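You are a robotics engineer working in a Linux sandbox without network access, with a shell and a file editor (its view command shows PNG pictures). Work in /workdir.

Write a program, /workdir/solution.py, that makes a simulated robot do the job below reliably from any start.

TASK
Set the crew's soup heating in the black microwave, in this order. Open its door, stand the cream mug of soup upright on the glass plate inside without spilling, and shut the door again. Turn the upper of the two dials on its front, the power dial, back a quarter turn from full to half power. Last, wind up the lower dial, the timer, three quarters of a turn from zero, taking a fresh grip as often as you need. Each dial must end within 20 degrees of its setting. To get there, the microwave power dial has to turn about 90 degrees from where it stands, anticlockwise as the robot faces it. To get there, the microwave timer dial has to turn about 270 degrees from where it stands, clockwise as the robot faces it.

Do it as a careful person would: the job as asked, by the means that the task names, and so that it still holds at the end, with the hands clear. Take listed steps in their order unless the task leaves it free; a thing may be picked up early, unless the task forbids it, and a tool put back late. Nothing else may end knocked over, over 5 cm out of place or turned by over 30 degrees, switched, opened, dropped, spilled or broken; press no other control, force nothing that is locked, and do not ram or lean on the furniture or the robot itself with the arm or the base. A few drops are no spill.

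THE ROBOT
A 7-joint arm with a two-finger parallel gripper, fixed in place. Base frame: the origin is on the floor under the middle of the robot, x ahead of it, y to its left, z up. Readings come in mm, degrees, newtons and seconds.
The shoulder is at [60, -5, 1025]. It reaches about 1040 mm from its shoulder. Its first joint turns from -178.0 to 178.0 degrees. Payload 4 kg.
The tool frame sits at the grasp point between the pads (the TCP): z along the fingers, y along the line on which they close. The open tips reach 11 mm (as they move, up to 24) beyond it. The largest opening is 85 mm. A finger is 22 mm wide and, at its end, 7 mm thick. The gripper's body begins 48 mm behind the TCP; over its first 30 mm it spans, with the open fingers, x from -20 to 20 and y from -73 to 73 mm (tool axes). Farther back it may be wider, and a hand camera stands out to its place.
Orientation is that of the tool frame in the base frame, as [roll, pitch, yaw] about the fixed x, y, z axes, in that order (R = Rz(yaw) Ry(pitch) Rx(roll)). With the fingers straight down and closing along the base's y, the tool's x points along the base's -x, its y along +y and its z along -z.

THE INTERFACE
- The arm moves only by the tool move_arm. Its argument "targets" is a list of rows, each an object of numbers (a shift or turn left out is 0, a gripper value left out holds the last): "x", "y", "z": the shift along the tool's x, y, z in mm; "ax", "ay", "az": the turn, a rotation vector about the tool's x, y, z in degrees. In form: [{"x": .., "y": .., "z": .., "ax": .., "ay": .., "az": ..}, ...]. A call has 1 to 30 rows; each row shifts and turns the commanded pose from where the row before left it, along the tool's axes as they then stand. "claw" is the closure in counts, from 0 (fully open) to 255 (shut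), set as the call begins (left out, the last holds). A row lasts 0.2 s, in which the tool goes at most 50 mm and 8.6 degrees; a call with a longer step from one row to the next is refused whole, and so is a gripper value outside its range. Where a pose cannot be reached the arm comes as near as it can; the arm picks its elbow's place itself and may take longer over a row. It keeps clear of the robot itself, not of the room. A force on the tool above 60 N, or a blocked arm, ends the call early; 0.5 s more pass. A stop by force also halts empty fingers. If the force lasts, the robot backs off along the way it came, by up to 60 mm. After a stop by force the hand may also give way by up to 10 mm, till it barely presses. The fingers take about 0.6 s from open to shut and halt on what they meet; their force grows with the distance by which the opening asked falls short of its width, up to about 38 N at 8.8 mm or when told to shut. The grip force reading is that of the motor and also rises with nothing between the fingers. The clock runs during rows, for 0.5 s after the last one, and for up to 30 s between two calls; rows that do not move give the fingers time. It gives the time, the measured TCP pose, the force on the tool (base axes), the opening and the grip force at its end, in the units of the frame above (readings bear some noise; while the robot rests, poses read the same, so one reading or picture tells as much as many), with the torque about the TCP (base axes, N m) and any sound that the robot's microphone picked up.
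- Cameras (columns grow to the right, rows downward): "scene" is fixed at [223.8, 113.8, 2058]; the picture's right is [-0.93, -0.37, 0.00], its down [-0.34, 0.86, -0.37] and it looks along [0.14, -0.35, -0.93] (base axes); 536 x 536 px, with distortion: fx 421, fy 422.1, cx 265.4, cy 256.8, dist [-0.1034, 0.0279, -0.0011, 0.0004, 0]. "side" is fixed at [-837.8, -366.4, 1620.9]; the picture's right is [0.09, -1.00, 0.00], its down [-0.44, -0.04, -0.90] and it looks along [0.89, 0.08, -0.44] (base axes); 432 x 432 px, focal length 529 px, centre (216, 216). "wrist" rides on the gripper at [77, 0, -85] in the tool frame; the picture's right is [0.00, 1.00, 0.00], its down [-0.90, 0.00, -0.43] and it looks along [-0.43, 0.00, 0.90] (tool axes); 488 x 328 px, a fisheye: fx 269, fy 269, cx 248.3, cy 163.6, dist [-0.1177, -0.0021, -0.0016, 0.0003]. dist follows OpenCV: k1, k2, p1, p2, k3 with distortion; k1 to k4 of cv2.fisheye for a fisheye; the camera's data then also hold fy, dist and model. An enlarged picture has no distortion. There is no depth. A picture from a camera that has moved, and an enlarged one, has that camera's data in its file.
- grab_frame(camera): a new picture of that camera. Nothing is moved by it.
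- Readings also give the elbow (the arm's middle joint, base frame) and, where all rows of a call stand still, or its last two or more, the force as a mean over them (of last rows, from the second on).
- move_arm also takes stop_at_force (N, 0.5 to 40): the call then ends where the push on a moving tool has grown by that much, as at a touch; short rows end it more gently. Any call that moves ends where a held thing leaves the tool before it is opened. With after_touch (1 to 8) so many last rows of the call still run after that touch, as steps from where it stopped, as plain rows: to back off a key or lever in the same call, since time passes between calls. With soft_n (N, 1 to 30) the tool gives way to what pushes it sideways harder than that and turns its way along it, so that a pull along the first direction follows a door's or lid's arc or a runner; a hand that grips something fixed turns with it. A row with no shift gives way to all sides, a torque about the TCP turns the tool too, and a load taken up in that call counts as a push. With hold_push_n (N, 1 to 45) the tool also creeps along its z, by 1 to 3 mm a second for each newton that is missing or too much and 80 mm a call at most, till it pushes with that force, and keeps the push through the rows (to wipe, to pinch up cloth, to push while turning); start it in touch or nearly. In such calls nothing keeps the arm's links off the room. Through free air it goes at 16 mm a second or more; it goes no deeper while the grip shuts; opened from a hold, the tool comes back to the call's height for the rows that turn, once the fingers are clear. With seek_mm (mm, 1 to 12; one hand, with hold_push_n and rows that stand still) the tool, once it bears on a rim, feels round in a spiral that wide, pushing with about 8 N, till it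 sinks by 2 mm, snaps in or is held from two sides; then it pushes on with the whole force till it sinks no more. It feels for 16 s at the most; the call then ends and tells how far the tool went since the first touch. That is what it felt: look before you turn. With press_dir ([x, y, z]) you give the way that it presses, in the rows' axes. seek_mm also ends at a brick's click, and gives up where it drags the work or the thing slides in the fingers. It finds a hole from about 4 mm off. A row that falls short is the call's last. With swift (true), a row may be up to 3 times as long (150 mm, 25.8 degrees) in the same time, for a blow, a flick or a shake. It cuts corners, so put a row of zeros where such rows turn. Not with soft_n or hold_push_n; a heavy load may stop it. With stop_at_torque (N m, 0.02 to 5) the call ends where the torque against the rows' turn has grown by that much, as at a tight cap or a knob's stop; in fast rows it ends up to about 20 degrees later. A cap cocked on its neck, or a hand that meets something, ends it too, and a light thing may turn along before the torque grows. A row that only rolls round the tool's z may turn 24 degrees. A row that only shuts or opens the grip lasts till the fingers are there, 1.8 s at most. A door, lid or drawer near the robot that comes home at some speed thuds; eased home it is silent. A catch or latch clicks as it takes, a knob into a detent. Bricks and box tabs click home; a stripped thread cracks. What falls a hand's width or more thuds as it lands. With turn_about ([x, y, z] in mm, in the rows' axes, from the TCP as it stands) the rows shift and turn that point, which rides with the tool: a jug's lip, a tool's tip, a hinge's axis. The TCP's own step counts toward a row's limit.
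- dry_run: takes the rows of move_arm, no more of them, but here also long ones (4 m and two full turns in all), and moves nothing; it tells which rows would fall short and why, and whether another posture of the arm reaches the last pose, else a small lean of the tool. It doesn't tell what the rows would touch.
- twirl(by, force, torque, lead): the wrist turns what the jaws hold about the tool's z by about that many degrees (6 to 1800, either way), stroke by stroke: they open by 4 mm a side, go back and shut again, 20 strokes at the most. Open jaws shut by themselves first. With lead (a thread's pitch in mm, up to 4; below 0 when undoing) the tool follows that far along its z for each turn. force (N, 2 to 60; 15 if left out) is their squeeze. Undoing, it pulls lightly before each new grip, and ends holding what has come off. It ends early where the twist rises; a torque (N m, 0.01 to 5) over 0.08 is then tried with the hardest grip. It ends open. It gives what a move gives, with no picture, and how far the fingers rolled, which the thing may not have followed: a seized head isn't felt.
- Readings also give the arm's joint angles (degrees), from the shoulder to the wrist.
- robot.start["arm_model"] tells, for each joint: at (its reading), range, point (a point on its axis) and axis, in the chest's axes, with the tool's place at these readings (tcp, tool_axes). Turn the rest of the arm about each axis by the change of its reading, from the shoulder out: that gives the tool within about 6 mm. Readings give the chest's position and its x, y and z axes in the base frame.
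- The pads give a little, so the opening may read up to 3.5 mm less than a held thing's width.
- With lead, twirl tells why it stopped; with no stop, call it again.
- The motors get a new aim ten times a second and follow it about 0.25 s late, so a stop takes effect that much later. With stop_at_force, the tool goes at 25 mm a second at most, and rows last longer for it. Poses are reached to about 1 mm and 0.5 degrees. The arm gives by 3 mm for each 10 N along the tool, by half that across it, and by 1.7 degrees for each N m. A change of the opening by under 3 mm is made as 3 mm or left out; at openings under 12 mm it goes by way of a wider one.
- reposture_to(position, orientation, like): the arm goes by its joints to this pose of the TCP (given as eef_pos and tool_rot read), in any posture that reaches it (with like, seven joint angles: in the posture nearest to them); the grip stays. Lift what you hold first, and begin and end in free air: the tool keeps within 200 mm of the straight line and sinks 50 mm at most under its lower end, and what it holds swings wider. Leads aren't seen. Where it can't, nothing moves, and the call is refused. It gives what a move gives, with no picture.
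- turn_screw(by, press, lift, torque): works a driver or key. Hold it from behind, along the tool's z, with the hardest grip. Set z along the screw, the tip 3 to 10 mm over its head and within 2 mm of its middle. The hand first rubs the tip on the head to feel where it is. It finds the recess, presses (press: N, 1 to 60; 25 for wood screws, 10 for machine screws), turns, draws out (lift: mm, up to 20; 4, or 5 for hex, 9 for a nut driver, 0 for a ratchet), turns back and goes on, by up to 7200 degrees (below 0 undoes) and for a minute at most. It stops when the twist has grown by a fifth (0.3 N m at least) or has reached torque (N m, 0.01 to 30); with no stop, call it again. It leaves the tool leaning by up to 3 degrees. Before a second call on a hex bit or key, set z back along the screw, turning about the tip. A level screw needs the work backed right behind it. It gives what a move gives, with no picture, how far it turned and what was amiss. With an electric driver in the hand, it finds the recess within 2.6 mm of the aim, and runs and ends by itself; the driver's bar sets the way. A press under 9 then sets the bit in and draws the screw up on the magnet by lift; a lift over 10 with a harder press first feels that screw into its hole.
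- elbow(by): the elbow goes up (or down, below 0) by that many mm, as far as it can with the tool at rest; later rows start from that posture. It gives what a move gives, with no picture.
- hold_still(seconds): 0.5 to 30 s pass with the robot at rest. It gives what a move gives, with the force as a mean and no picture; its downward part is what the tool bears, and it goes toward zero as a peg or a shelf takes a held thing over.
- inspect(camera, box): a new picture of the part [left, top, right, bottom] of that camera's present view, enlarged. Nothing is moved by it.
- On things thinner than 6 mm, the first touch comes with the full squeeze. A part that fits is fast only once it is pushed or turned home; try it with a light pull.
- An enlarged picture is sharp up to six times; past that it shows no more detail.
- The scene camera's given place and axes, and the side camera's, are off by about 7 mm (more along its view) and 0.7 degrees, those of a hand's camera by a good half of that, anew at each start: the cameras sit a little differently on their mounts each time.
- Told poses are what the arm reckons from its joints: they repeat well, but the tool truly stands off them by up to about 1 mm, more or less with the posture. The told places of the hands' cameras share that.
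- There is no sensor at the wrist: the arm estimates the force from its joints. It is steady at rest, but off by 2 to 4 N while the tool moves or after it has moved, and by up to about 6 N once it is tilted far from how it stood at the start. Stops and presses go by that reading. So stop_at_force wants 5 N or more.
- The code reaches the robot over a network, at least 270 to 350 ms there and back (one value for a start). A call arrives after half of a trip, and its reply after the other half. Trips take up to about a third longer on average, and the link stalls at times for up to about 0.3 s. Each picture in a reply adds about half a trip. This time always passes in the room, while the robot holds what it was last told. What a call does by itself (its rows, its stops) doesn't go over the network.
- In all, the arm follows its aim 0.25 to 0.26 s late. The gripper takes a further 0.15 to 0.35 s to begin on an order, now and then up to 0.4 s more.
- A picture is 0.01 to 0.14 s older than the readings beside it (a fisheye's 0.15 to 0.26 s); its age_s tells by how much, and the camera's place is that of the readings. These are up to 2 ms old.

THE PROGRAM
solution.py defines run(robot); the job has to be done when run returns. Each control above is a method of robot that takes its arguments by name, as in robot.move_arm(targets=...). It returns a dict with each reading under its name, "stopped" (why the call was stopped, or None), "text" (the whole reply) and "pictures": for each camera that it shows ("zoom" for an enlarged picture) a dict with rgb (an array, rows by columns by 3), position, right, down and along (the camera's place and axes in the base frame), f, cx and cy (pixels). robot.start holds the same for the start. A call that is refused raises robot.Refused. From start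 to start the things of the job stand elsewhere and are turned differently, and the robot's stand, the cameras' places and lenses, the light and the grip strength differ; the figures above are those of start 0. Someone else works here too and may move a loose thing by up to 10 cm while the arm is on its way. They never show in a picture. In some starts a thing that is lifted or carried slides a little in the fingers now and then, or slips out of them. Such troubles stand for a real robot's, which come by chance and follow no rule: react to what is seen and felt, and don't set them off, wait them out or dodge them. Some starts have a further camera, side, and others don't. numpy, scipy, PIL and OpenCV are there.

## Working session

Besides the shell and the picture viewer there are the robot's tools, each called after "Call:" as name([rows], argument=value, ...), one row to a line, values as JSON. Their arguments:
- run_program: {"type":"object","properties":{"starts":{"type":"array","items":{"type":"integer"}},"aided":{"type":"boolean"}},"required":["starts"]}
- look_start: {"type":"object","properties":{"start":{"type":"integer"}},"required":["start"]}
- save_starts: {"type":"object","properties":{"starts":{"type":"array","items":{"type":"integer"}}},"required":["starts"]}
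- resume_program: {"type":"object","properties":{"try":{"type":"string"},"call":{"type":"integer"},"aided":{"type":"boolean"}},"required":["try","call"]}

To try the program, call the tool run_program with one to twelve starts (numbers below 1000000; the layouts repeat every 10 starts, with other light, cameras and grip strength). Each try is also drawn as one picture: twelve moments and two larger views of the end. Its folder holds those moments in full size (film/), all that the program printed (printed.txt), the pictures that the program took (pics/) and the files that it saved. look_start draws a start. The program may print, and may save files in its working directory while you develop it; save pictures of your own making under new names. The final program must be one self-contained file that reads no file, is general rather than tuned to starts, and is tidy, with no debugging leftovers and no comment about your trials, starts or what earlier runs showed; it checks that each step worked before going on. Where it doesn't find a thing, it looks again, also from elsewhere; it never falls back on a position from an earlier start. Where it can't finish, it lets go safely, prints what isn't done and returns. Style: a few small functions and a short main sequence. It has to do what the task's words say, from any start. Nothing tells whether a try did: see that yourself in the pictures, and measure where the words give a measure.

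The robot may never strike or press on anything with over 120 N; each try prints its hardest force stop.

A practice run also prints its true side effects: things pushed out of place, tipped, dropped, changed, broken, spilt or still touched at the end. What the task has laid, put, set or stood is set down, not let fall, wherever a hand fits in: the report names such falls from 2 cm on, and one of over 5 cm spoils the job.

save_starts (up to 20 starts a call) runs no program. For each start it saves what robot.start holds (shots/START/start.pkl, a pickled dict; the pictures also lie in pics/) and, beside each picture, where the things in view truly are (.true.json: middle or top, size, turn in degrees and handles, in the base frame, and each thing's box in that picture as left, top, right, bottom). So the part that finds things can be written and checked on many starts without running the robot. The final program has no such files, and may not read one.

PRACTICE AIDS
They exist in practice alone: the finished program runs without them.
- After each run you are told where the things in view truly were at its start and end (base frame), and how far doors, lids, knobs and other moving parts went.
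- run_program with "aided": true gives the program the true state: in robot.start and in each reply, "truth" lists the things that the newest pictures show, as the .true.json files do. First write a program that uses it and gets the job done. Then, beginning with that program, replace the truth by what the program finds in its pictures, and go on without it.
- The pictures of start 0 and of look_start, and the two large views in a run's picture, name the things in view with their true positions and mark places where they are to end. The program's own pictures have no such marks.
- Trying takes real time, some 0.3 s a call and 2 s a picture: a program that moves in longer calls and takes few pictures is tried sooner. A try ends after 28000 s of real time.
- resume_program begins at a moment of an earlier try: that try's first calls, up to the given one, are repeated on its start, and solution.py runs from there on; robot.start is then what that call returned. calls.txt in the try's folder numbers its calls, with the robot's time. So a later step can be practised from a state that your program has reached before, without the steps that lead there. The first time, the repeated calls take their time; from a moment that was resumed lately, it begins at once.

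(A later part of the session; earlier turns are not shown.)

```bash
cd /workdir && cat sol.py | sed -n 420,830p
```

```text
    """The white words that show on the oven's front, as (place on the oven, place where the picture has it)."""
    y, z = np.meshgrid(np.arange(-520.0, -60), np.arange(-40.0, 330))
    flat = sample(view, view["rgb"].mean(2), oven.at(np.stack([0 * y, y, z], -1)))
    flat = np.nan_to_num(flat, nan=255).astype(np.float32)
    ground = cv2.morphologyEx(cv2.GaussianBlur(flat, (0, 0), 0.7), cv2.MORPH_OPEN, np.ones((11, 11)))
    ink = np.maximum(flat - ground - 8, 0)
    found, shift, reach, least = [], np.zeros(3), 60, 15
    for word, width in WORDS:
        inside, near, around = (cv2.boxFilter(layer, -1, (width + rim, 7 + rim), normalize=False)
                                for layer, rim in ((ink, 0), (ink, 4), (ink + np.maximum(ground - 90, 0), 14)))
        fit = (inside - 2 * (around - near)) / (7 * width)
        fit *= np.hypot(y - word[1] - shift[1], z - word[2] - shift[2]) < reach
        k = np.unravel_index(fit.argmax(), fit.shape)
        if fit[k] > least:
            weights = ink * (np.abs(y - y[k]) < width / 2 + 4) * (np.abs(z - z[k]) < 7)
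            seen = np.array([0, np.average(y, weights=weights), np.average(z, weights=weights)])
            found.append((word, oven.at(seen)))
            shift, reach, least = seen - word, 25, max(least, 0.45 * fit[k])
        elif not found:
            break
    return found


def fit_words(sightings, rough):
    """The oven and the error of the wrist camera's mount that explain the sightings, and how many they explain."""
    def frame(x):
        return Frame(rough.origin + x[:3], rough.yaw + x[3])

    def misses(x):
        rays = []
        for word, seen, eye, tool in sightings:
            ray = tool @ turn(*x[7:]) @ tool.T @ (seen - eye) / np.linalg.norm(seen - eye)
            rays.append(np.cross(frame(x).at(word) - eye - tool @ x[4:7], ray))
        return np.reshape(rays, (-1, 3))

    spread = np.array([25, 25, 5, 2, 3, 3, 4, 0.35, 0.35, 0.35])
    x = least_squares(lambda x: np.r_[misses(x).ravel() / 0.6, x / spread], np.zeros(10), loss="soft_l1").x
    return frame(x), x[4:], np.sum(np.linalg.norm(misses(x), axis=1) < 2.5)


def find_oven(arm):
    """Find the oven, then fix its place from its lettering, seen from several sides."""
    oven = rough = spot_oven(arm)
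    sightings = []
    arm.grip(85)
    for view in ((5, 28, 0, 380), (-25, 25, -90, 320), (-5, 15, 0, 290), (25, 28, 90, 320),
                 (20, 20, 0, 320), (0, 25, -90, 350), (-20, 28, 0, 350), (0, 25, 90, 350)):
        look_at(arm, oven, 0, oven.at((0, -320, 115)), *view)
        picture = arm.zoom(oven.at((0, -285, 135)), 190)
        sightings += [(*pair, picture["position"], arm.pose[1]) for pair in find_words(picture, oven)]
        oven, mount, agreeing = fit_words(sightings, rough)
        if agreeing >= 10:
            arm.mount = mount
            return oven
    raise Trouble("the microwave's front cannot be made out")


# ---------------------------------------------------------------- the door

def press_shut(arm, oven):
    """With its bar in the hand, press the door home till the latch takes."""
    for force in (20, 35):
        arm.feel((arm.pose[0] + force / 2.5 * oven.axes[:, 0], arm.pose[1]), force, 1)
        if arm.clicks:
            return
    if oven.local(arm.pose[0])[0] < BAR[0] - 2:
        raise Trouble("the door does not latch")


def swing_door(arm, oven, start, end):
    """Take the door's bar from above and move the door between these angles. Returns the angle that it reached."""
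    parts = np.linspace(0, 1, 29)
    doors = [oven.turned(-angle) for angle in start + (end - start) * parts ** 2 * (3 - 2 * parts)]
    arcs = [[(door.at(BAR), door.tool(*style)) for door in doors]
            for style in ((-20, 65), (-30, 57), (-10, 65), (0, 65), (-30, 65), (-35, 50), (-10, 72))]
    arm.grip(40)
    arc = arcs[arm.prepare([[shifted(arc[0], 65)] + arc[::2] + [shifted(arc[-1], 65)] for arc in arcs],
                           furniture(oven, None), furniture(oven, start) + clutter(oven))]
    try:
        if not arm.feel(arc[0], 12):
            arm.grip(0)
        if not arm.holds(13):
            return start
        slack, arm.clicks = arm.pose[0] - arc[0][0], 0
        if arm.trace([(p + slack, R) for p, R in arc[1:]]) and end == 0:
            press_shut(arm, oven)
        return wrap(direction(BAR) - direction(oven.local(arm.pose[0] - slack)))
    finally:
        arm.grip(40)
        arm.move(shifted(arm.pose, 65))


def set_door(arm, oven, angle, goal):
    for _ in range(3):
        angle = swing_door(arm, oven, angle, goal)
        if abs(angle - goal) < 2:
            return
    raise Trouble("the door does not follow the hand")


# ---------------------------------------------------------------- finding the mug

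def redness(view):
    red, green, _ = smooth(view, 0.8)
    return (red - green) / (red + green + 20)


def soup_match(view, red, rims):
    """How well, up to 1, the red in a picture agrees with the soup that mugs with these rim centres would show."""
    spots = circles((8, 17, 24, 30, 42, 50), 14)
    rays = rims[:, None] + spots - view["position"]
    below = np.linalg.norm((spots - rays * SOUP_DEPTH / rays[..., 2:])[..., :2], axis=-1)
    expected = np.clip((SOUP_RADIUS + 2 - below) / 4, 0, 1) * (np.linalg.norm(spots, axis=1) < MUG_RADIUS)
    seen = np.nan_to_num(np.clip((sample(view, red, rims[:, None] + spots) - 0.27) / 0.1, 0, 1))
    return np.minimum(seen, expected).sum(1) / (np.maximum(seen, expected).sum(1) + 3)


def spot_soup(view, oven):
    """The rim centres of up to three places on the bench where a picture seems to show a mug of soup."""
    places = grid(range(-110, 330, 7), range(-480, 1000, 7), [MUG_HEIGHT])
    rims = oven.at(places[(places[:, 0] < 0) | (places[:, 1] > 20)])
    match, spots = soup_match(view, redness(view), rims), []
    while len(spots) < 3 and match.max() > 0.15:
        spots.append(rims[match.argmax()])
        match[np.linalg.norm(rims - spots[-1], axis=1) < 80] = 0
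    return spots


def fit_rim(view, guesses):
    """The centre of the mug's rim, a thin pale ring round the soup, near one of the guesses; and how well it shows."""
    red, pixel = redness(view), view["f"] / np.linalg.norm(guesses.mean(0) - view["position"])
    pale = cv2.GaussianBlur(np.log(view["rgb"][..., 1] + np.float32(15)) - 3 * red, (0, 0), 0.7 * pixel)
    line = cv2.morphologyEx(pale, cv2.MORPH_TOPHAT, np.ones((int(4 * pixel) * 2 + 1,) * 2))
    line, ring = line / (line + 0.15), circles([MUG_RADIUS - 2], 48) - UP

    def score(rims):
        return np.nansum(sample(view, line, rims[:, None] + ring), 1) / 48 + soup_match(view, red, rims) / 2

    return climb(score, guesses, 2 * (np.ptp(guesses, axis=0) > 1))


def fit_handle(view, rim):
    """The heading of the handle, a spoke about as pale as the rim and unlike both its sides; and how well it shows."""
    red, green, blue = np.log(smooth(view, 2) + 15)
    spoke = np.array([[(r, y, z) for r, z in ((48, -12), (53, -13), (58, -14), (63, -16), (68, -20))]
                      for y in (-11, -3, 3, 11)])
    headings = np.arange(-180, 180, 2)
    spokes, cream = (np.stack([sample(view, tone, rim + points) for tone in (red - green, 0.7 * (blue - green), 0.3 * green)], -1)
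                     for points in (np.stack([spoke @ turn(z=-a) for a in headings], 1), circles([MUG_RADIUS - 2], 48)))
    middle = spokes[1:3].mean(0)
    relief = np.sqrt(np.clip(((middle - spokes[0]) * (middle - spokes[3])).sum(-1), 0, 0.01))
    unlike = np.linalg.norm(middle - np.nanmedian(cream, 0), axis=-1)
    score = np.nansum(relief * np.clip(2 - unlike / 0.15, 0, 1), 1)
    score = sum(np.roll(score, k) for k in range(-2, 3)) / 2.5
    return headings[score.argmax()], score.max()


def see_mug(arm, oven):
    """The mug as the wrist camera shows it, headed by its handle, or None; and how sure that heading is, up to 1."""
    for spot in spot_soup(arm.picture(), oven):
        view = arm.zoom(spot, 90)
        rim, fit = fit_rim(view, spot + grid(range(-15, 16, 3), range(-15, 16, 3), [0]))
        if fit > 0.7:
            heading, sure = fit_handle(view, rim)
            sight = view["position"] - rim
            return Frame(rim - MUG_HEIGHT * UP, heading), sure * (sight[2] > 0.82 * np.linalg.norm(sight))
    return None, 0


def find_mug(arm, oven):
    """Look for the mug from here, then from above where the scene camera shows soup, then along the bench."""
    bench = [oven.at((x, y, MUG_HEIGHT)) for x, y in ((60, 420), APRON[:2], (60, 200), (0, 640), (200, 420))]
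    spots = spot_soup(arm.picture("scene"), oven) + bench
    for looks in range(8):
        mug, sure = see_mug(arm, oven)
        if sure > 0.68 - 0.04 * looks:
            return mug
        if mug:
            spots.insert(0, mug.at(MUG_HEIGHT * UP))
        if spots:
            spot = spots.pop(0)
            heading = direction(spot - arm.chain.shoulder) - oven.yaw + (0, 20, -20)[looks % 3]
            look_at(arm, oven, DOOR_OPEN, spot, heading, 75, 0, 300)
    raise Trouble("the mug of soup is not to be seen")


# ---------------------------------------------------------------- moving the mug

def top_grip(mug, axes):
    """A grip from above, as deep as the palm allows."""
    down, level = -axes[2, 2], axes[2, 0]
    return mug.at((0, 0, MUG_HEIGHT - np.clip(44 * down - 20 * level, 23, 30))), axes


def top_styles(shoulder, oven, mug, variety):
    """Grips from above that spare the handle, the best first, as (heading, pitch, heading at the apron)."""
    outward, styles = direction(mug.origin - shoulder) - oven.yaw, []
    for pitch, aside, final in product((78, 70, 62, 54, 45), range(-60, 61, 10), range(-90, 76, 15)):
        heading = outward + aside
        handle = wrap(mug.yaw - oven.yaw - heading)
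        wrist = shifted(top_grip(mug, oven.tool(heading, pitch)), 350)[0]
        if not 46 < abs(handle) < 138 and np.linalg.norm(wrist - shoulder) < 715:
            askew = abs(wrap(final + handle - 15))
            cost = abs(aside) - 2 * pitch + abs(final + 20) / 2 + 2 * max(askew - 15, 0) + 80 * (askew > 40)
            styles.append((cost + CHANCE.normal(0, variety), (heading, pitch, final)))
    return [style for _, style in sorted(styles)[:80:2]]


def top_way(oven, mug, style):
    """Hover, before the mug, grip, lift, over the door if it is in between, above the apron, stand, away."""
    heading, pitch, final = style
    grip = top_grip(mug, oven.tool(heading, pitch))
    stand = top_grip(Frame(oven.at(APRON)), oven.tool(final, pitch))
    over = [top_grip(Frame(oven.at((-80, y, TOP + 45))), oven.tool(heading + part * (final - heading), pitch))
            for y, part in ((130, 0.35), (-160, 0.75))]
    over = [shifted(grip, 110, 60), *over, shifted(stand, 0, TOP - 20)] if oven.local(mug.origin)[1] > 0 else []
    return [shifted(grip, 115), shifted(grip, 75), grip, shifted(grip, 0, 40), *over, shifted(stand, 0, 42), stand,
            shifted(stand, 115)]


def side_styles(oven, mug):
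    """Headings for a grip from the side; there are none unless the mug is on the apron with its handle ahead."""
    ready = np.linalg.norm(oven.local(mug.origin) - APRON) < 25
    return [heading for heading in (15, 10, 20, 5, 25, 0, 30) if ready and abs(wrap(mug.yaw - oven.yaw - heading)) < 46]


def side_way(oven, mug, heading):
    """Hover, before the mug, grip, lift, above the plate, stand, away."""
    axes = oven.tool(heading, 5)
    grip, stand = (mug.at((0, 0, 46)), axes), (oven.at(np.add(PLATE, (-15, 0, 46))), axes)
    return [shifted(grip, 65, 110), shifted(grip, 70), grip, shifted(grip, 0, PLATE[2] + 26), shifted(stand, 0, 26),
            stand, shifted(stand, 230)]


def approach(arm, oven, mug, plan, styles):
    """Hover over the mug for the first style that suits the arm, and look whether it is still there. Returns the way."""
    body = (mug, (-MUG_RADIUS, -MUG_RADIUS, 0), (2 * MUG_RADIUS, MUG_RADIUS, MUG_HEIGHT))
    number = arm.prepare([plan(oven, mug, style) for style in styles], furniture(oven, DOOR_OPEN), clutter(oven) + [body])
    seen, sure = see_mug(arm, oven)
    if not seen or np.linalg.norm(seen.origin - mug.origin) > 15 or sure > 0.68 and abs(wrap(seen.yaw - mug.yaw)) > 15:
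        raise Trouble("the mug is not where it was")
    return plan(oven, Frame(seen.origin, mug.yaw), styles[number])


def take(arm, oven, grip, lift):
    """Grip the mug and lift it, and make sure that it has come along."""
    if arm.feel(grip):
        raise Trouble("the hand met something on its way to the mug")
    arm.grip(0)
    if not arm.holds(2 * MUG_RADIUS):
        raise Trouble("the mug is not in the fingers")
    depth = oven.origin[2] + MUG_HEIGHT - arm.pose[0][2]
    arm.move(lift, mm=20)
    due = arm.pose[0] + depth * UP
    rim, _ = fit_rim(arm.zoom(due, 60), due + grid((-6, -3, 0, 3, 6), (-6, -3, 0, 3, 6), range(-60, 12, 2)))
    if not arm.holds(2 * MUG_RADIUS) or due[2] - rim[2] > 8:
        raise Trouble("the mug slid in the fingers")


def put_down(arm, oven, stand):
    """Lower the mug, if it is in the hand, till it is borne; then let go and draw the hand back."""
    if arm.holds(2 * MUG_RADIUS) and not arm.feel(shifted(stand, 0, -5), 6, 2) and not arm.feel(shifted(stand, 0, -15), 6, 2):
        print("The mug was lowered without a touch being felt.")
    arm.grip(85)
    arm.move(shifted(arm.pose, 65), mm=15)
    level = arm.pose[1][2, 2] > -0.5
    arm.move(shifted(arm.pose, max(oven.local(arm.pose[0])[0] + 60, 5) if level else 50))


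def carry(arm, oven, way):
    """Bring the mug along a way. In trouble it is put back where it stood."""
    _, before, grip, lift, *path, stand, _ = way
    arm.move(before)
    try:
        take(arm, oven, grip, lift)
        try:
            arm.move(*path, mm=45 if len(path) > 1 else 30)
        except Trouble:
            if arm.holds(2 * MUG_RADIUS):
                arm.retrace()
            raise
    except Trouble:
        stand = grip
        raise
    finally:
        put_down(arm, oven, stand)


def mug_on_plate(arm, oven):
    """Whether the wrist camera, in front of the oven, shows the rim of an upright mug over the plate."""
    middle = oven.at(PLATE) + MUG_HEIGHT * UP
    rim, fit = fit_rim(arm.zoom(middle, 110), middle + grid(range(-80, 80, 4), range(-80, 80, 4), [0]))
    return fit > 0.35 and np.linalg.norm(rim - middle) < 90


def load_mug(arm, oven):
    """Bring the mug to the apron by a grip from above, handle ahead, and then into the oven by one from the side."""
    arm.grip(85)
    setbacks = 0
    for _ in range(10):
        mug = find_mug(arm, oven)
        headings = side_styles(oven, mug)
        plan, styles = (side_way, headings) if headings else (top_way, top_styles(arm.chain.shoulder, oven, mug, 10 * setbacks))
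        try:
            carry(arm, oven, approach(arm, oven, mug, plan, styles))
        except Trouble as trouble:
            print(f"Trying again: {trouble}.")
            setbacks += 1
        if headings and mug_on_plate(arm, oven):
            return
    raise Trouble("the mug does not get onto the plate")


# ---------------------------------------------------------------- the dials

def fit_mark(view, oven, dial):
    """The angle, clockwise from up, of the white mark on a dial's ridge, and how clearly it shows."""
    grey = np.log(smooth(view, 1.5).mean(0) + 15)
    ridge = grid([0], (-2.4, -0.5, 0.5, 2.4), range(-17, 18, 2))

    def score(guesses):
        spins = Rotation.from_euler("x", -guesses[:, :1], degrees=True).as_matrix()
        points = (guesses * [0, 1, 1] + [RIDGE_FACE, *dial])[:, None] + ridge @ spins
        shades = sample(view, grey, oven.at(points)).reshape(len(guesses), 4, -1)
        mark = np.clip(shades[:, 1:3, 13:].min(1) - shades[:, ::3, 13:].max(1), -0.15, 0.15).mean(1)
        uneven = np.ptp(shades[:, :, :11], axis=1).clip(0, 0.3).mean(1)
        return np.nan_to_num(mark - uneven / 2 - 0.003 * (guesses[:, 1:] ** 2).sum(1), nan=-1)

    best, clarity = climb(score, grid(range(0, 360, 3), range(-2, 3), range(-2, 3)), [2, 0.5, 0.5])
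    return best[0], clarity


def rolling(oven, dial, start, end, back):
    """Poses in which the hand rolls clockwise from start to end, that far back from a grip on the dial's ridge."""
    return [(oven.at((RIDGE_FACE - 14 - back, *dial)), oven.tool(0, 0, roll)) for roll in np.linspace(start, end, 4)]


def roll_of(arm, oven):
    _, left, up = arm.pose[1][:, 0] @ oven.axes
    return direction((up, -left))


def read_dial(arm, oven, dial):
    """The dial's angle. Against glare the camera looks again from other sides."""
    for roll in (None, 0, -60, 45):
        if roll is not None:
            arm.move(*rolling(oven, dial, roll_of(arm, oven), roll, 45))
        angle, clarity = fit_mark(arm.zoom(oven.at((RIDGE_FACE, *dial)), 40), oven, dial)
        if clarity > 0.04:
            return angle
    raise Trouble("the dial's mark is not to be seen")


def twist(arm, oven, dial, start, end):
    """Take the dial's ridge with the hand rolled to start, roll to end and let go."""
    arm.move(*rolling(oven, dial, roll_of(arm, oven), start, 45))
    grip, *rest = rolling(oven, dial, start, end, 0)
    try:
        arm.feel(grip)
        if np.linalg.norm(arm.pose[0] - grip[0]) < 5:
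            arm.grip(0)
        if arm.holds(9):
            arm.trace(between([arm.pose] + rest, 5, 8), stop_at_torque=1.5)
    finally:
        arm.grip(32)
        arm.move(shifted(arm.pose, 45))


def turn_dial(arm, oven, dial, by):
    """Turn a dial clockwise by that angle, stroke by stroke, reading its mark after each."""
    arm.grip(32)
    way = rolling(oven, dial, 0, -92, 45) + rolling(oven, dial, -92, 92, 0) + rolling(oven, dial, 92, 92, 90)
    arm.prepare([way], furniture(oven, 0), clutter(oven))
    angle = read_dial(arm, oven, dial)
    goal = angle + by
    for _ in range(6):
        sense = np.sign(goal - angle)
        start = (sense * angle + 100) % 180 - 100
        stroke = min(abs(goal - angle), 92 - start)
        twist(arm, oven, dial, sense * start, sense * (start + stroke))
        halfway = angle + sense * stroke / 2
        angle = halfway + wrap(read_dial(arm, oven, dial) - halfway)
        if abs(goal - angle) < 9:
            return arm.move(shifted(arm.pose, 45))
    raise Trouble("the dial does not follow the hand")


# ---------------------------------------------------------------- the job

def run(robot):
    arm = Arm(robot)
    steps = [("open the door", lambda: set_door(arm, oven, 0, DOOR_OPEN)),
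             ("stand the mug on the plate", lambda: load_mug(arm, oven)),
             ("shut the door", lambda: set_door(arm, oven, DOOR_OPEN, 0)),
             ("set half power", lambda: turn_dial(arm, oven, POWER, -90)),
             ("wind up the timer", lambda: turn_dial(arm, oven, TIMER, 270))]
    try:
        oven = find_oven(arm)
        while steps:
            steps[0][1]()
            steps.pop(0)
        print("The soup is heating.")
    except (Trouble, robot.Refused) as trouble:
        print(f"Stopped, as {trouble}. Not done: {', '.join(name for name, _ in steps)}.")
```

```bash
cd /workdir && cat dev_run.py dev.py t12.py t30.py fake.py; ls; ls runs
```

```text
import sys; sys.path.insert(0,'/workdir')
from dev import *
def spied(name,show):
    f=getattr(sol,name)
    def g(*a,**k):
        r=f(*a,**k)
        try: print('   >>',name,show(r,*a))
        except Exception as e: print('   >>',name,'?',repr(e))
        return r
    setattr(sol,name,g)
def run(robot):
    real=sys.stdout; sys.stdout=open('out.txt','w',buffering=1)
    spy=Spy(robot)
    def fo(r,arm): spy.oven=r; return r.origin,r.yaw,arm.mount.round(2).tolist()
    spied('find_oven',fo)
    spied('fit_top',lambda r,*a:(r[0].origin,r[0].yaw,r[1]))
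    spied('find_words',lambda r,v,o:[(o.local(s)-w)[1:] for w,s in r])
    spied('fit_words',lambda r,*a:(r[0].origin,r[0].yaw,r[2]))
    spied('swing_door',lambda r,*a:r)
    spied('spot_soup',lambda r,v,o:[o.local(p) for p in r])
    spied('fit_rim',lambda r,v,g:(spy.oven.local(r[0]),'%.2f'%r[1]))
    spied('fit_handle',lambda r,*a:(wrap(r[0]-spy.oven.yaw),'%.2f'%r[1]))
    spied('fit_mark',lambda r,*a:('%.0f %.2f'%r))
    spied('top_way',lambda r,*a:1/0) if 0 else None
    route=Chain.route
    def rt(s,*a):
        r=route(s,*a); print('   >> lack %.0f'%r[1]); return r
    Chain.route=rt
    try: sol.run(spy)
    finally:
        spy.save(); sys.stdout=real
        print(''.join(l for l in open('out.txt') if l[0].isupper()))
import sys; sys.path.insert(0,'/workdir')
import numpy as np, pickle, time
np.set_printoptions(precision=1, suppress=True, linewidth=200)
import sol
from sol import *
KNOWN=('t','eef_pos','tool_rot','contact_force','moment','opening','finger_force','joint angles','elbow','chest position','chest axes',"joints allow a turn about the tool's z of")
class Spy:
    def __init__(s,robot,start=None):
        s.r=robot; s.start=dict(start or {},**robot.start); s.Refused=robot.Refused; s.truth={}; s.log=[]; s.note(s.start); s.oven=None; s.n=0
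        if start: s.start['chest axes']=start['chest axes']
    def note(s,r):
        for t in r.get('truth',[]): s.truth[t['name']]=t
    def __getattr__(s,name):
        def f(**k):
            s.n+=1
            r=getattr(s.r,name)(**k); s.note(r); s.log.append((name,k,r))
            if 'eef_pos' in r:
                p=np.array(r['eef_pos']); p=s.oven.local(p) if s.oven else p
                print('%3d %s t%.0f'%(s.n,name[:4],r['t']),{a:(len(b) if a=='targets' else b) for a,b in k.items() if a not in('like','position','orientation')},p,'q',np.round(r['joint angles']).astype(int),'F',np.array(r['contact_force']),'M',r['moment'],'op',r['opening'],[l for l in r['text'].split('\n') if l.split(':')[0] not in KNOWN])
            return r
        return f
    def true_oven(s):
        a=s.truth['microwave timer dial']['axis']; p=s.truth['microwave door']['pivot']
        return Frame([p[0],p[1],860],np.degrees(np.arctan2(a[1],a[0])))
    def true_mug(s):
        t=s.truth['crew mug']; y=np.radians(t['yaw'])
        return Frame([t['centre'][0]-19*np.cos(y),t['centre'][1]-19*np.sin(y),t['foot_top_z'][0]],t['yaw'])
    def save(s): pickle.dump((s.start,s.log),open('log.pkl','wb'))
from fake import *
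import io, contextlib, re
def test(i,mug=None):
    f=Fake(i); spy=Spy(f); oven=spy.true_oven(); S={'mug':mug(oven) if mug else spy.true_mug(),'held':None,'dial':{POWER:180,TIMER:0}}; info=[]
    class A(Arm):
        def picture(s,camera='wrist'): return {'position':np.zeros(3)}
        def zoom(s,*a): return {'position':np.zeros(3)}
        def grip(s,o):
            super().grip(o); p,R=s.pose; l=oven.local(p)
            if o==0:
                if np.linalg.norm((p-S['mug'].origin)[:2])<5: f.op=78; S['held']=direction(R[:,1])-S['mug'].yaw
                elif l[1]<-390: f.op=9; S['d']=roll_of(s,oven)
                s.reading['opening']=f.op
            elif S['held'] is not None: S['mug']=Frame([*p[:2],860],direction(R[:,1])-S['held']); S['held']=None
            elif 'd' in S: S['dial'][POWER if l[2]>150 else TIMER]+=wrap(roll_of(s,oven)-S.pop('d')-np.sign(-1 if l[2]>150 else 1)*90)+np.sign(-1 if l[2]>150 else 1)*90
        def feel(s,*a,**k): super().feel(*a,**k); s.clicks=1; return len(a)>1 and a[1]==6
    n=[0]
    def fw(s,r): n[0]+=3; return oven,np.zeros(6),n[0]
    def see(arm,o):
        p=arm.pose[0]; d=S['mug'].at((0,0,95))-(p+arm.pose[1]@[77,0,-85])
        return (S['mug'],float(-d[2]>.82*np.linalg.norm(d))) if np.linalg.norm(d)<400 else (None,0)
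    sol.Arm=A; sol.spot_oven=lambda a:oven; sol.find_words=lambda *a:[]; sol.fit_words=fw; sol.see_mug=see
    sol.spot_soup=lambda *a:[S['mug'].at((0,0,95))]; sol.fit_rim=lambda v,g:(g.max(0),1); sol.mug_on_plate=lambda *a:oven.local(S['mug'].origin)[0]>100
    sol.fit_mark=lambda v,o,d:(S['dial'][d],1)
    def rt(s,*a):
        r=ROUTE(s,*a); info.append('L%.0f'%r[1] if r[1] else '.'); return r
    def ch(s,w,near,b):
        r=CHOOSE(s,w,near,b); info.append(' %d/%.0f'%(r[0],s.rate(r[1],w[r[0]],b).min())); return r
    Chain.route=rt; Chain.choose=ch
    b=io.StringIO(); t=time.time()
    with contextlib.redirect_stdout(b): sol.run(spy)
    open(f'/tmp/fake{i}.txt','w').write(b.getvalue())
    print(i,'t %.0f rep %d cpu %.0f'%(f.t,f.nrep,time.time()-t),''.join(info),[l for l in b.getvalue().split('\n') if l[:1].isupper()],[round(v) for v in S['dial'].values()],'reach' in b.getvalue(), 'maxz %.0f'%f.K.forward(np.array(f.track))[0][:,2].max(),flush=True)
ROUTE,CHOOSE=Chain.route,Chain.choose
if __name__=='__main__':
    for i in map(int,sys.argv[1:]): test(i)
from fake import *
f=Fake(0); W=f.start['pictures']['wrist']; p0,R0=Arm(f).pose; oven=Frame()
def cam(target,h,p,r,d):
    s=oven.tool(h,p,r); ax=s@turn(y=20); return np.array(target)-d*s[:,2]-ax@[77,0,-85],ax
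def uv(pose,P): return np.array(project(W,p0+R0@(pose[1].T@(np.array(P)-pose[0])))[:2])
def cov(views,show=True):
    J=[]
    for v in views:
        pose=cam(*v); eye=pose[0]+pose[1]@[77,0,-85]; l=[]
        for k,(w,_) in enumerate(WORDS):
            w=np.array(w); u=uv(pose,w); ray=(w-eye)/np.linalg.norm(w-eye)
            ok=u[1]>15 and (u[1]<190 or 195<u[0]<300 and u[1]<280) and not (k==1 and -ray[2]/ray[0]>0.85)
            l.append('%s%s'%(u.round().astype(int),'' if ok else 'X'))
            if ok:
                def m(x): return np.cross(Frame(x[:3],x[3]).at(w)-eye-pose[1]@x[4:7],pose[1]@turn(*x[7:])@pose[1].T@ray)/.6
                J.append(np.array([m(e*1e-3)/1e-3 for e in np.eye(10)]).T)
        if show: print('   ',v,*l,'tcp',pose[0])
    J=np.vstack(J+[np.diag(1/np.array([25,25,5,2,3,3,4,.35,.35,.35]))]); C=np.linalg.inv(J.T@J)
    A=np.array([[1,0,0,np.radians(401)],[0,1,0,0],[0,0,1,0],[1,0,0,0]])
    print('dial xyz, hinge x',np.sqrt(np.diag(A@C[:4,:4]@A.T)).round(2).tolist(),'mount',np.sqrt(np.diag(C))[4:].round(2).tolist())
cov([((0,-228,135),10,45,0,400),((0,-385,140),0,20,0,260),((0,-385,140),-25,30,-90,280),((0,-385,140),25,40,90,280)])
cov([((0,-320,115),*v) for v in((5,28,0,380),(-25,25,-90,320),(-5,15,0,290),(25,28,90,320),(20,20,0,320))])
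def T(r,s=55): return (0,-295+s*np.sin(np.radians(r)).round(2),135-s*np.cos(np.radians(r)).round(2))
cov([(T(v[2]),*v) for v in((5,28,0,400),(-10,25,-90,380),(-25,12,0,330),(30,25,90,350))])
cov([(T(v[2]),*v) for v in((5,28,0,400),(10,25,-90,380),(-30,15,0,350),(30,25,90,350))])
cov([(T(v[2]),*v) for v in((-25,28,0,400),(20,25,-90,360),(30,15,0,350),(-20,25,90,370))])
cov([(T(v[2]),*v) for v in((5,30,0,400),(25,20,-90,350),(-30,15,0,340),(25,25,90,350),(0,55,0,350))])
from dev import *
from summ import truth
class Refused(Exception): pass
class Fake:
    Refused=Refused
    def __init__(s,i):
        s.start=pickle.load(open(f'shots/{i}/start.pkl','rb')); s.start['truth']=list(truth(i).values())
        s.K=Chain(s.start); s.q=np.array(s.start['joint angles']); s.op=85; s.t=0; s.track=[s.q]; s.nrep=0
    def reply(s,extra=''):
        p,R,_,_=s.K.forward(s.q)
        return {'stopped':None,'text':extra or 't: 0','t':s.t,'eef_pos':p,'tool_rot':euler(R),'joint angles':s.q,'contact_force':[0,0,0],'moment':0,'opening':s.op,'pictures':{}}
    def move_arm(s,targets,claw=None,**k):
        assert 1<=len(targets)<=30
        if claw is not None: s.op=max(85-claw/3,12)
        p,R,_,_=s.K.forward(s.q)
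        for r in targets:
            d=np.array([r.get(a,0) for a in 'xyz']); w=np.array([r.get('a'+a,0) for a in 'xyz']); s.t+=.2
            assert np.linalg.norm(d)<=50 and (np.linalg.norm(w)<=8.6 or (np.abs(w[:2]).max()<.1 and abs(w[2])<=24)),r
            d=R@d
            for j in range(2):
                p=p+d/2; R=R@turn(*w/2); q,ok=s.K.solve(s.q[None],(p,R),8); s.q=q[0]; s.track.append(s.q)
            if not ok[0]: return s.reply('out of reach')
        s.t+=.9
        return s.reply()
    def reposture_to(s,position,orientation,like):
        q,ok=s.K.solve(np.array([like]),(np.array(position),Rotation.from_euler('xyz',orientation,degrees=True).as_matrix()),10)
        s.track+=list(np.linspace(s.q,q[0],10)); s.t+=1.2+np.abs(q[0]-s.q).max()/20; s.q=q[0]; s.nrep+=1; return s.reply()
    def hold_still(s,**k): return s.reply()
    def grab_frame(s,camera): return {'pictures':{camera:None}}
    def inspect(s,**k): return {'pictures':{'zoom':None}}
__pycache__
data.py
dev.py
dev_aided.py
dev_run.py
dialdata.py
fake.py
lib.py
log.pkl
mont.py
mount0.npy
mounts.npy
mugdata.py
pics
plan.py
pr.sh
runs
shots
sol.py
sol_v1.py
sol_v2.py
solution.py
start0
summ.py
t1.py
t10.py
t11.py
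t12.py
t13.py
t14.py
t15.py
t16.py
t17.py
t18.py
t19.py
t2.py
t20.py
t21.py
t22.py
t23.py
t24.py
t25.py
t26.py
t27.py
t28.py
t29.py
t3.py
t30.py
t31.py
t4.py
t5.py
t6.py
t7.py
t8.py
t9.py
v
vis.py
vis_v1.py
002_start0
003_start0
004_start0
005_start0
006_start0
007_start0
007_start2
008_start1
008_start3
008_start4
008_start5
008_start6
008_start7
008_start8
008_start9
009_start20
009_start22
009_start24
009_start29
```

```bash
cd /workdir && export OMP_NUM_THREADS=1 && python t30.py; ls runs/009_start22 runs/009_start22/pics | head -80; cat t31.py
```

```text
    ((0, -228, 135), 10, 45, 0, 400) [381  98] [344 188]X [216 173] tcp [-234.7 -269.4  312.1]
    ((0, -385, 140), 0, 20, 0, 260) [266  33] [262 220] [ 92 213]X tcp [-159.3 -385.   151.9]
    ((0, -385, 140), -25, 30, -90, 280) [348 155] [184 150]X [140 -12]X tcp [-154.7 -360.6  226.9]
    ((0, -385, 140), 25, 40, 90, 280) [157 122] [310 127]X [260 255] tcp [-139.  -402.   251.7]
dial xyz, hinge x [1.18, 0.39, 0.57, 1.69] mount [0.93, 0.84, 1.28, 0.17, 0.18, 0.13]
    ((0, -320, 115), 5, 28, 0, 380) [313  53] [300 182] [160 177] tcp [-261.1 -342.8  205.3]
    ((0, -320, 115), -25, 25, -90, 320) [355 200]X [213 189] [169  31] tcp [-193.9 -277.3  205.4]
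    ((0, -320, 115), -5, 15, 0, 290) [321  28] [314 195]X [129 204]X tcp [-188.  -303.6  120.8]
    ((0, -320, 115), 25, 28, 90, 320) [146  64] [312  81]X [273 223] tcp [-189.4 -360.5  215.4]
    ((0, -320, 115), 20, 20, 0, 320) [322  34] [310 202]X [158 175] tcp [-202.7 -393.8  147.4]
dial xyz, hinge x [0.9, 0.32, 0.36, 1.46] mount [0.94, 1.13, 1.14, 0.19, 0.15, 0.08]
    ((0, np.float64(-295.0), np.float64(80.0)), 5, 28, 0, 400) [328  35] [316 163] [173 159] tcp [-278.7 -319.4  179.7]
    ((0, np.float64(-350.0), np.float64(135.0)), -10, 25, -90, 380) [324 177] [198 169] [185  31] tcp [-251.9 -349.5  250.7]
    ((0, np.float64(-295.0), np.float64(80.0)), -25, 12, 0, 330) [316  23] [314 158] [149 186] tcp [-206.5 -198.7   84.2]
    ((0, np.float64(-240.0), np.float64(135.0)), 30, 25, 90, 350) [185   4]X [337  37]X [294 176] tcp [-213. -313.  238.]
dial xyz, hinge x [0.85, 0.38, 0.36, 1.44] mount [1.35, 1.34, 0.9, 0.18, 0.18, 0.11]
    ((0, np.float64(-295.0), np.float64(80.0)), 5, 28, 0, 400) [328  35] [316 163] [173 159] tcp [-278.7 -319.4  179.7]
    ((0, np.float64(-350.0), np.float64(135.0)), 10, 25, -90, 380) [322 178] [192 171] [206  41] tcp [-236.9 -435.7  250.7]
    ((0, np.float64(-295.0), np.float64(80.0)), -30, 15, 0, 350) [310  26] [307 153] [157 188] tcp [-213.6 -171.7  101.3]
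    ((0, np.float64(-240.0), np.float64(135.0)), 30, 25, 90, 350) [185   4]X [337  37]X [294 176] tcp [-213. -313.  238.]
dial xyz, hinge x [0.74, 0.33, 0.39, 1.34] mount [1.32, 1.34, 0.85, 0.18, 0.17, 0.11]
    ((0, np.float64(-295.0), np.float64(80.0)), -25, 28, 0, 400) [312  31] [304 146] [170 182] tcp [-253.5 -176.8  179.7]
    ((0, np.float64(-350.0), np.float64(135.0)), 20, 25, -90, 360) [326 180] [186 171] [213  46] tcp [-201.3 -469.3  242.3]
    ((0, np.float64(-295.0), np.float64(80.0)), 30, 15, 0, 350) [330  14]X [325 181] [181 155] tcp [-213.6 -418.3  101.3]
    ((0, np.float64(-240.0), np.float64(135.0)), -20, 25, 90, 370) [170  43] [282  55] [314 183] tcp [-209.9 -117.6  246.5]
dial xyz, hinge x [0.68, 0.28, 0.37, 1.21] mount [1.23, 1.32, 0.76, 0.18, 0.16, 0.11]
    ((0, np.float64(-295.0), np.float64(80.0)), 5, 30, 0, 400) [330  36] [315 163] [173 158] tcp [-275.  -319.1  189.4]
    ((0, np.float64(-350.0), np.float64(135.0)), 25, 20, -90, 350) [330 179] [180 172] [211  49] tcp [-189.3 -486.   218.4]
    ((0, np.float64(-295.0), np.float64(80.0)), -30, 15, 0, 340) [311  24] [309 154] [154 190] tcp [-205.3 -176.5   98.7]
    ((0, np.float64(-240.0), np.float64(135.0)), 25, 25, 90, 350) [183   4]X [331  35] [296 178] tcp [-218.5 -294.1  238. ]
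    ((0, np.float64(-295.0), np.float64(80.0)), 0, 55, 0, 350) [361  43] [321 154]X [164 155] tcp [-175.3 -295.   254.9]
dial xyz, hinge x [0.58, 0.29, 0.34, 1.07] mount [0.97, 1.05, 0.7, 0.14, 0.14, 0.1]
runs/009_start22:
calls.txt
film
film.png
log.pkl
out.txt
pics
printed.txt
solution.py

runs/009_start22/pics:
000_scene.json
000_scene.png
000_side.json
000_side.png
000_wrist.json
000_wrist.png
001_scene.json
001_scene.png
006_wrist.json
006_wrist.png
008_zoom.json
008_zoom.png
010_wrist.json
010_wrist.png
011_zoom.json
011_zoom.png
014_wrist.json
014_wrist.png
015_zoom.json
015_zoom.png
018_wrist.json
018_wrist.png
019_zoom.json
019_zoom.png
022_wrist.json
022_wrist.png
023_zoom.json
023_zoom.png
038_scene.json
038_scene.png
039_wrist.json
039_wrist.png
045_wrist.json
045_wrist.png
046_wrist.json
046_wrist.png
047_zoom.json
047_zoom.png
052_wrist.json
052_wrist.png
053_wrist.json
053_wrist.png
055_zoom.json
055_zoom.png
062_wrist.json
062_wrist.png
063_wrist.json
063_wrist.png
064_zoom.json
064_zoom.png
070_wrist.json
070_wrist.png
071_zoom.json
071_zoom.png
079_scene.json
079_scene.png
080_wrist.json
080_wrist.png
081_wrist.json
081_wrist.png
082_zoom.json
082_zoom.png
087_wrist.json
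087_wrist.png
088_wrist.json
088_wrist.png
089_zoom.json
089_zoom.png
095_wrist.json
from lib import loadpic
import glob, numpy as np, cv2
for f in ['runs/009_start22/pics/036_scene.png','runs/009_start22/pics/047_zoom.png','runs/009_start22/pics/045_wrist.png']+glob.glob('shots/[0-9]/pics/*scene.png')+sorted(glob.glob('runs/008_start7/pics/*zoom.png'))[4:11]:
    rgb=cv2.GaussianBlur(cv2.imread(f)[...,::-1].astype(np.float32),(0,0),.8); r=(rgb[...,0]-rgb[...,1])/(rgb[...,0]+rgb[...,1]+20)
    n,l,st,c=cv2.connectedComponentsWithStats((r>.35).astype(np.uint8))
    print(f[-28:],[(int(st[k,4]),np.median(rgb[l==k],0).astype(int).tolist()) for k in np.argsort(-st[:,4])[1:4] if st[k,4]>25])
```

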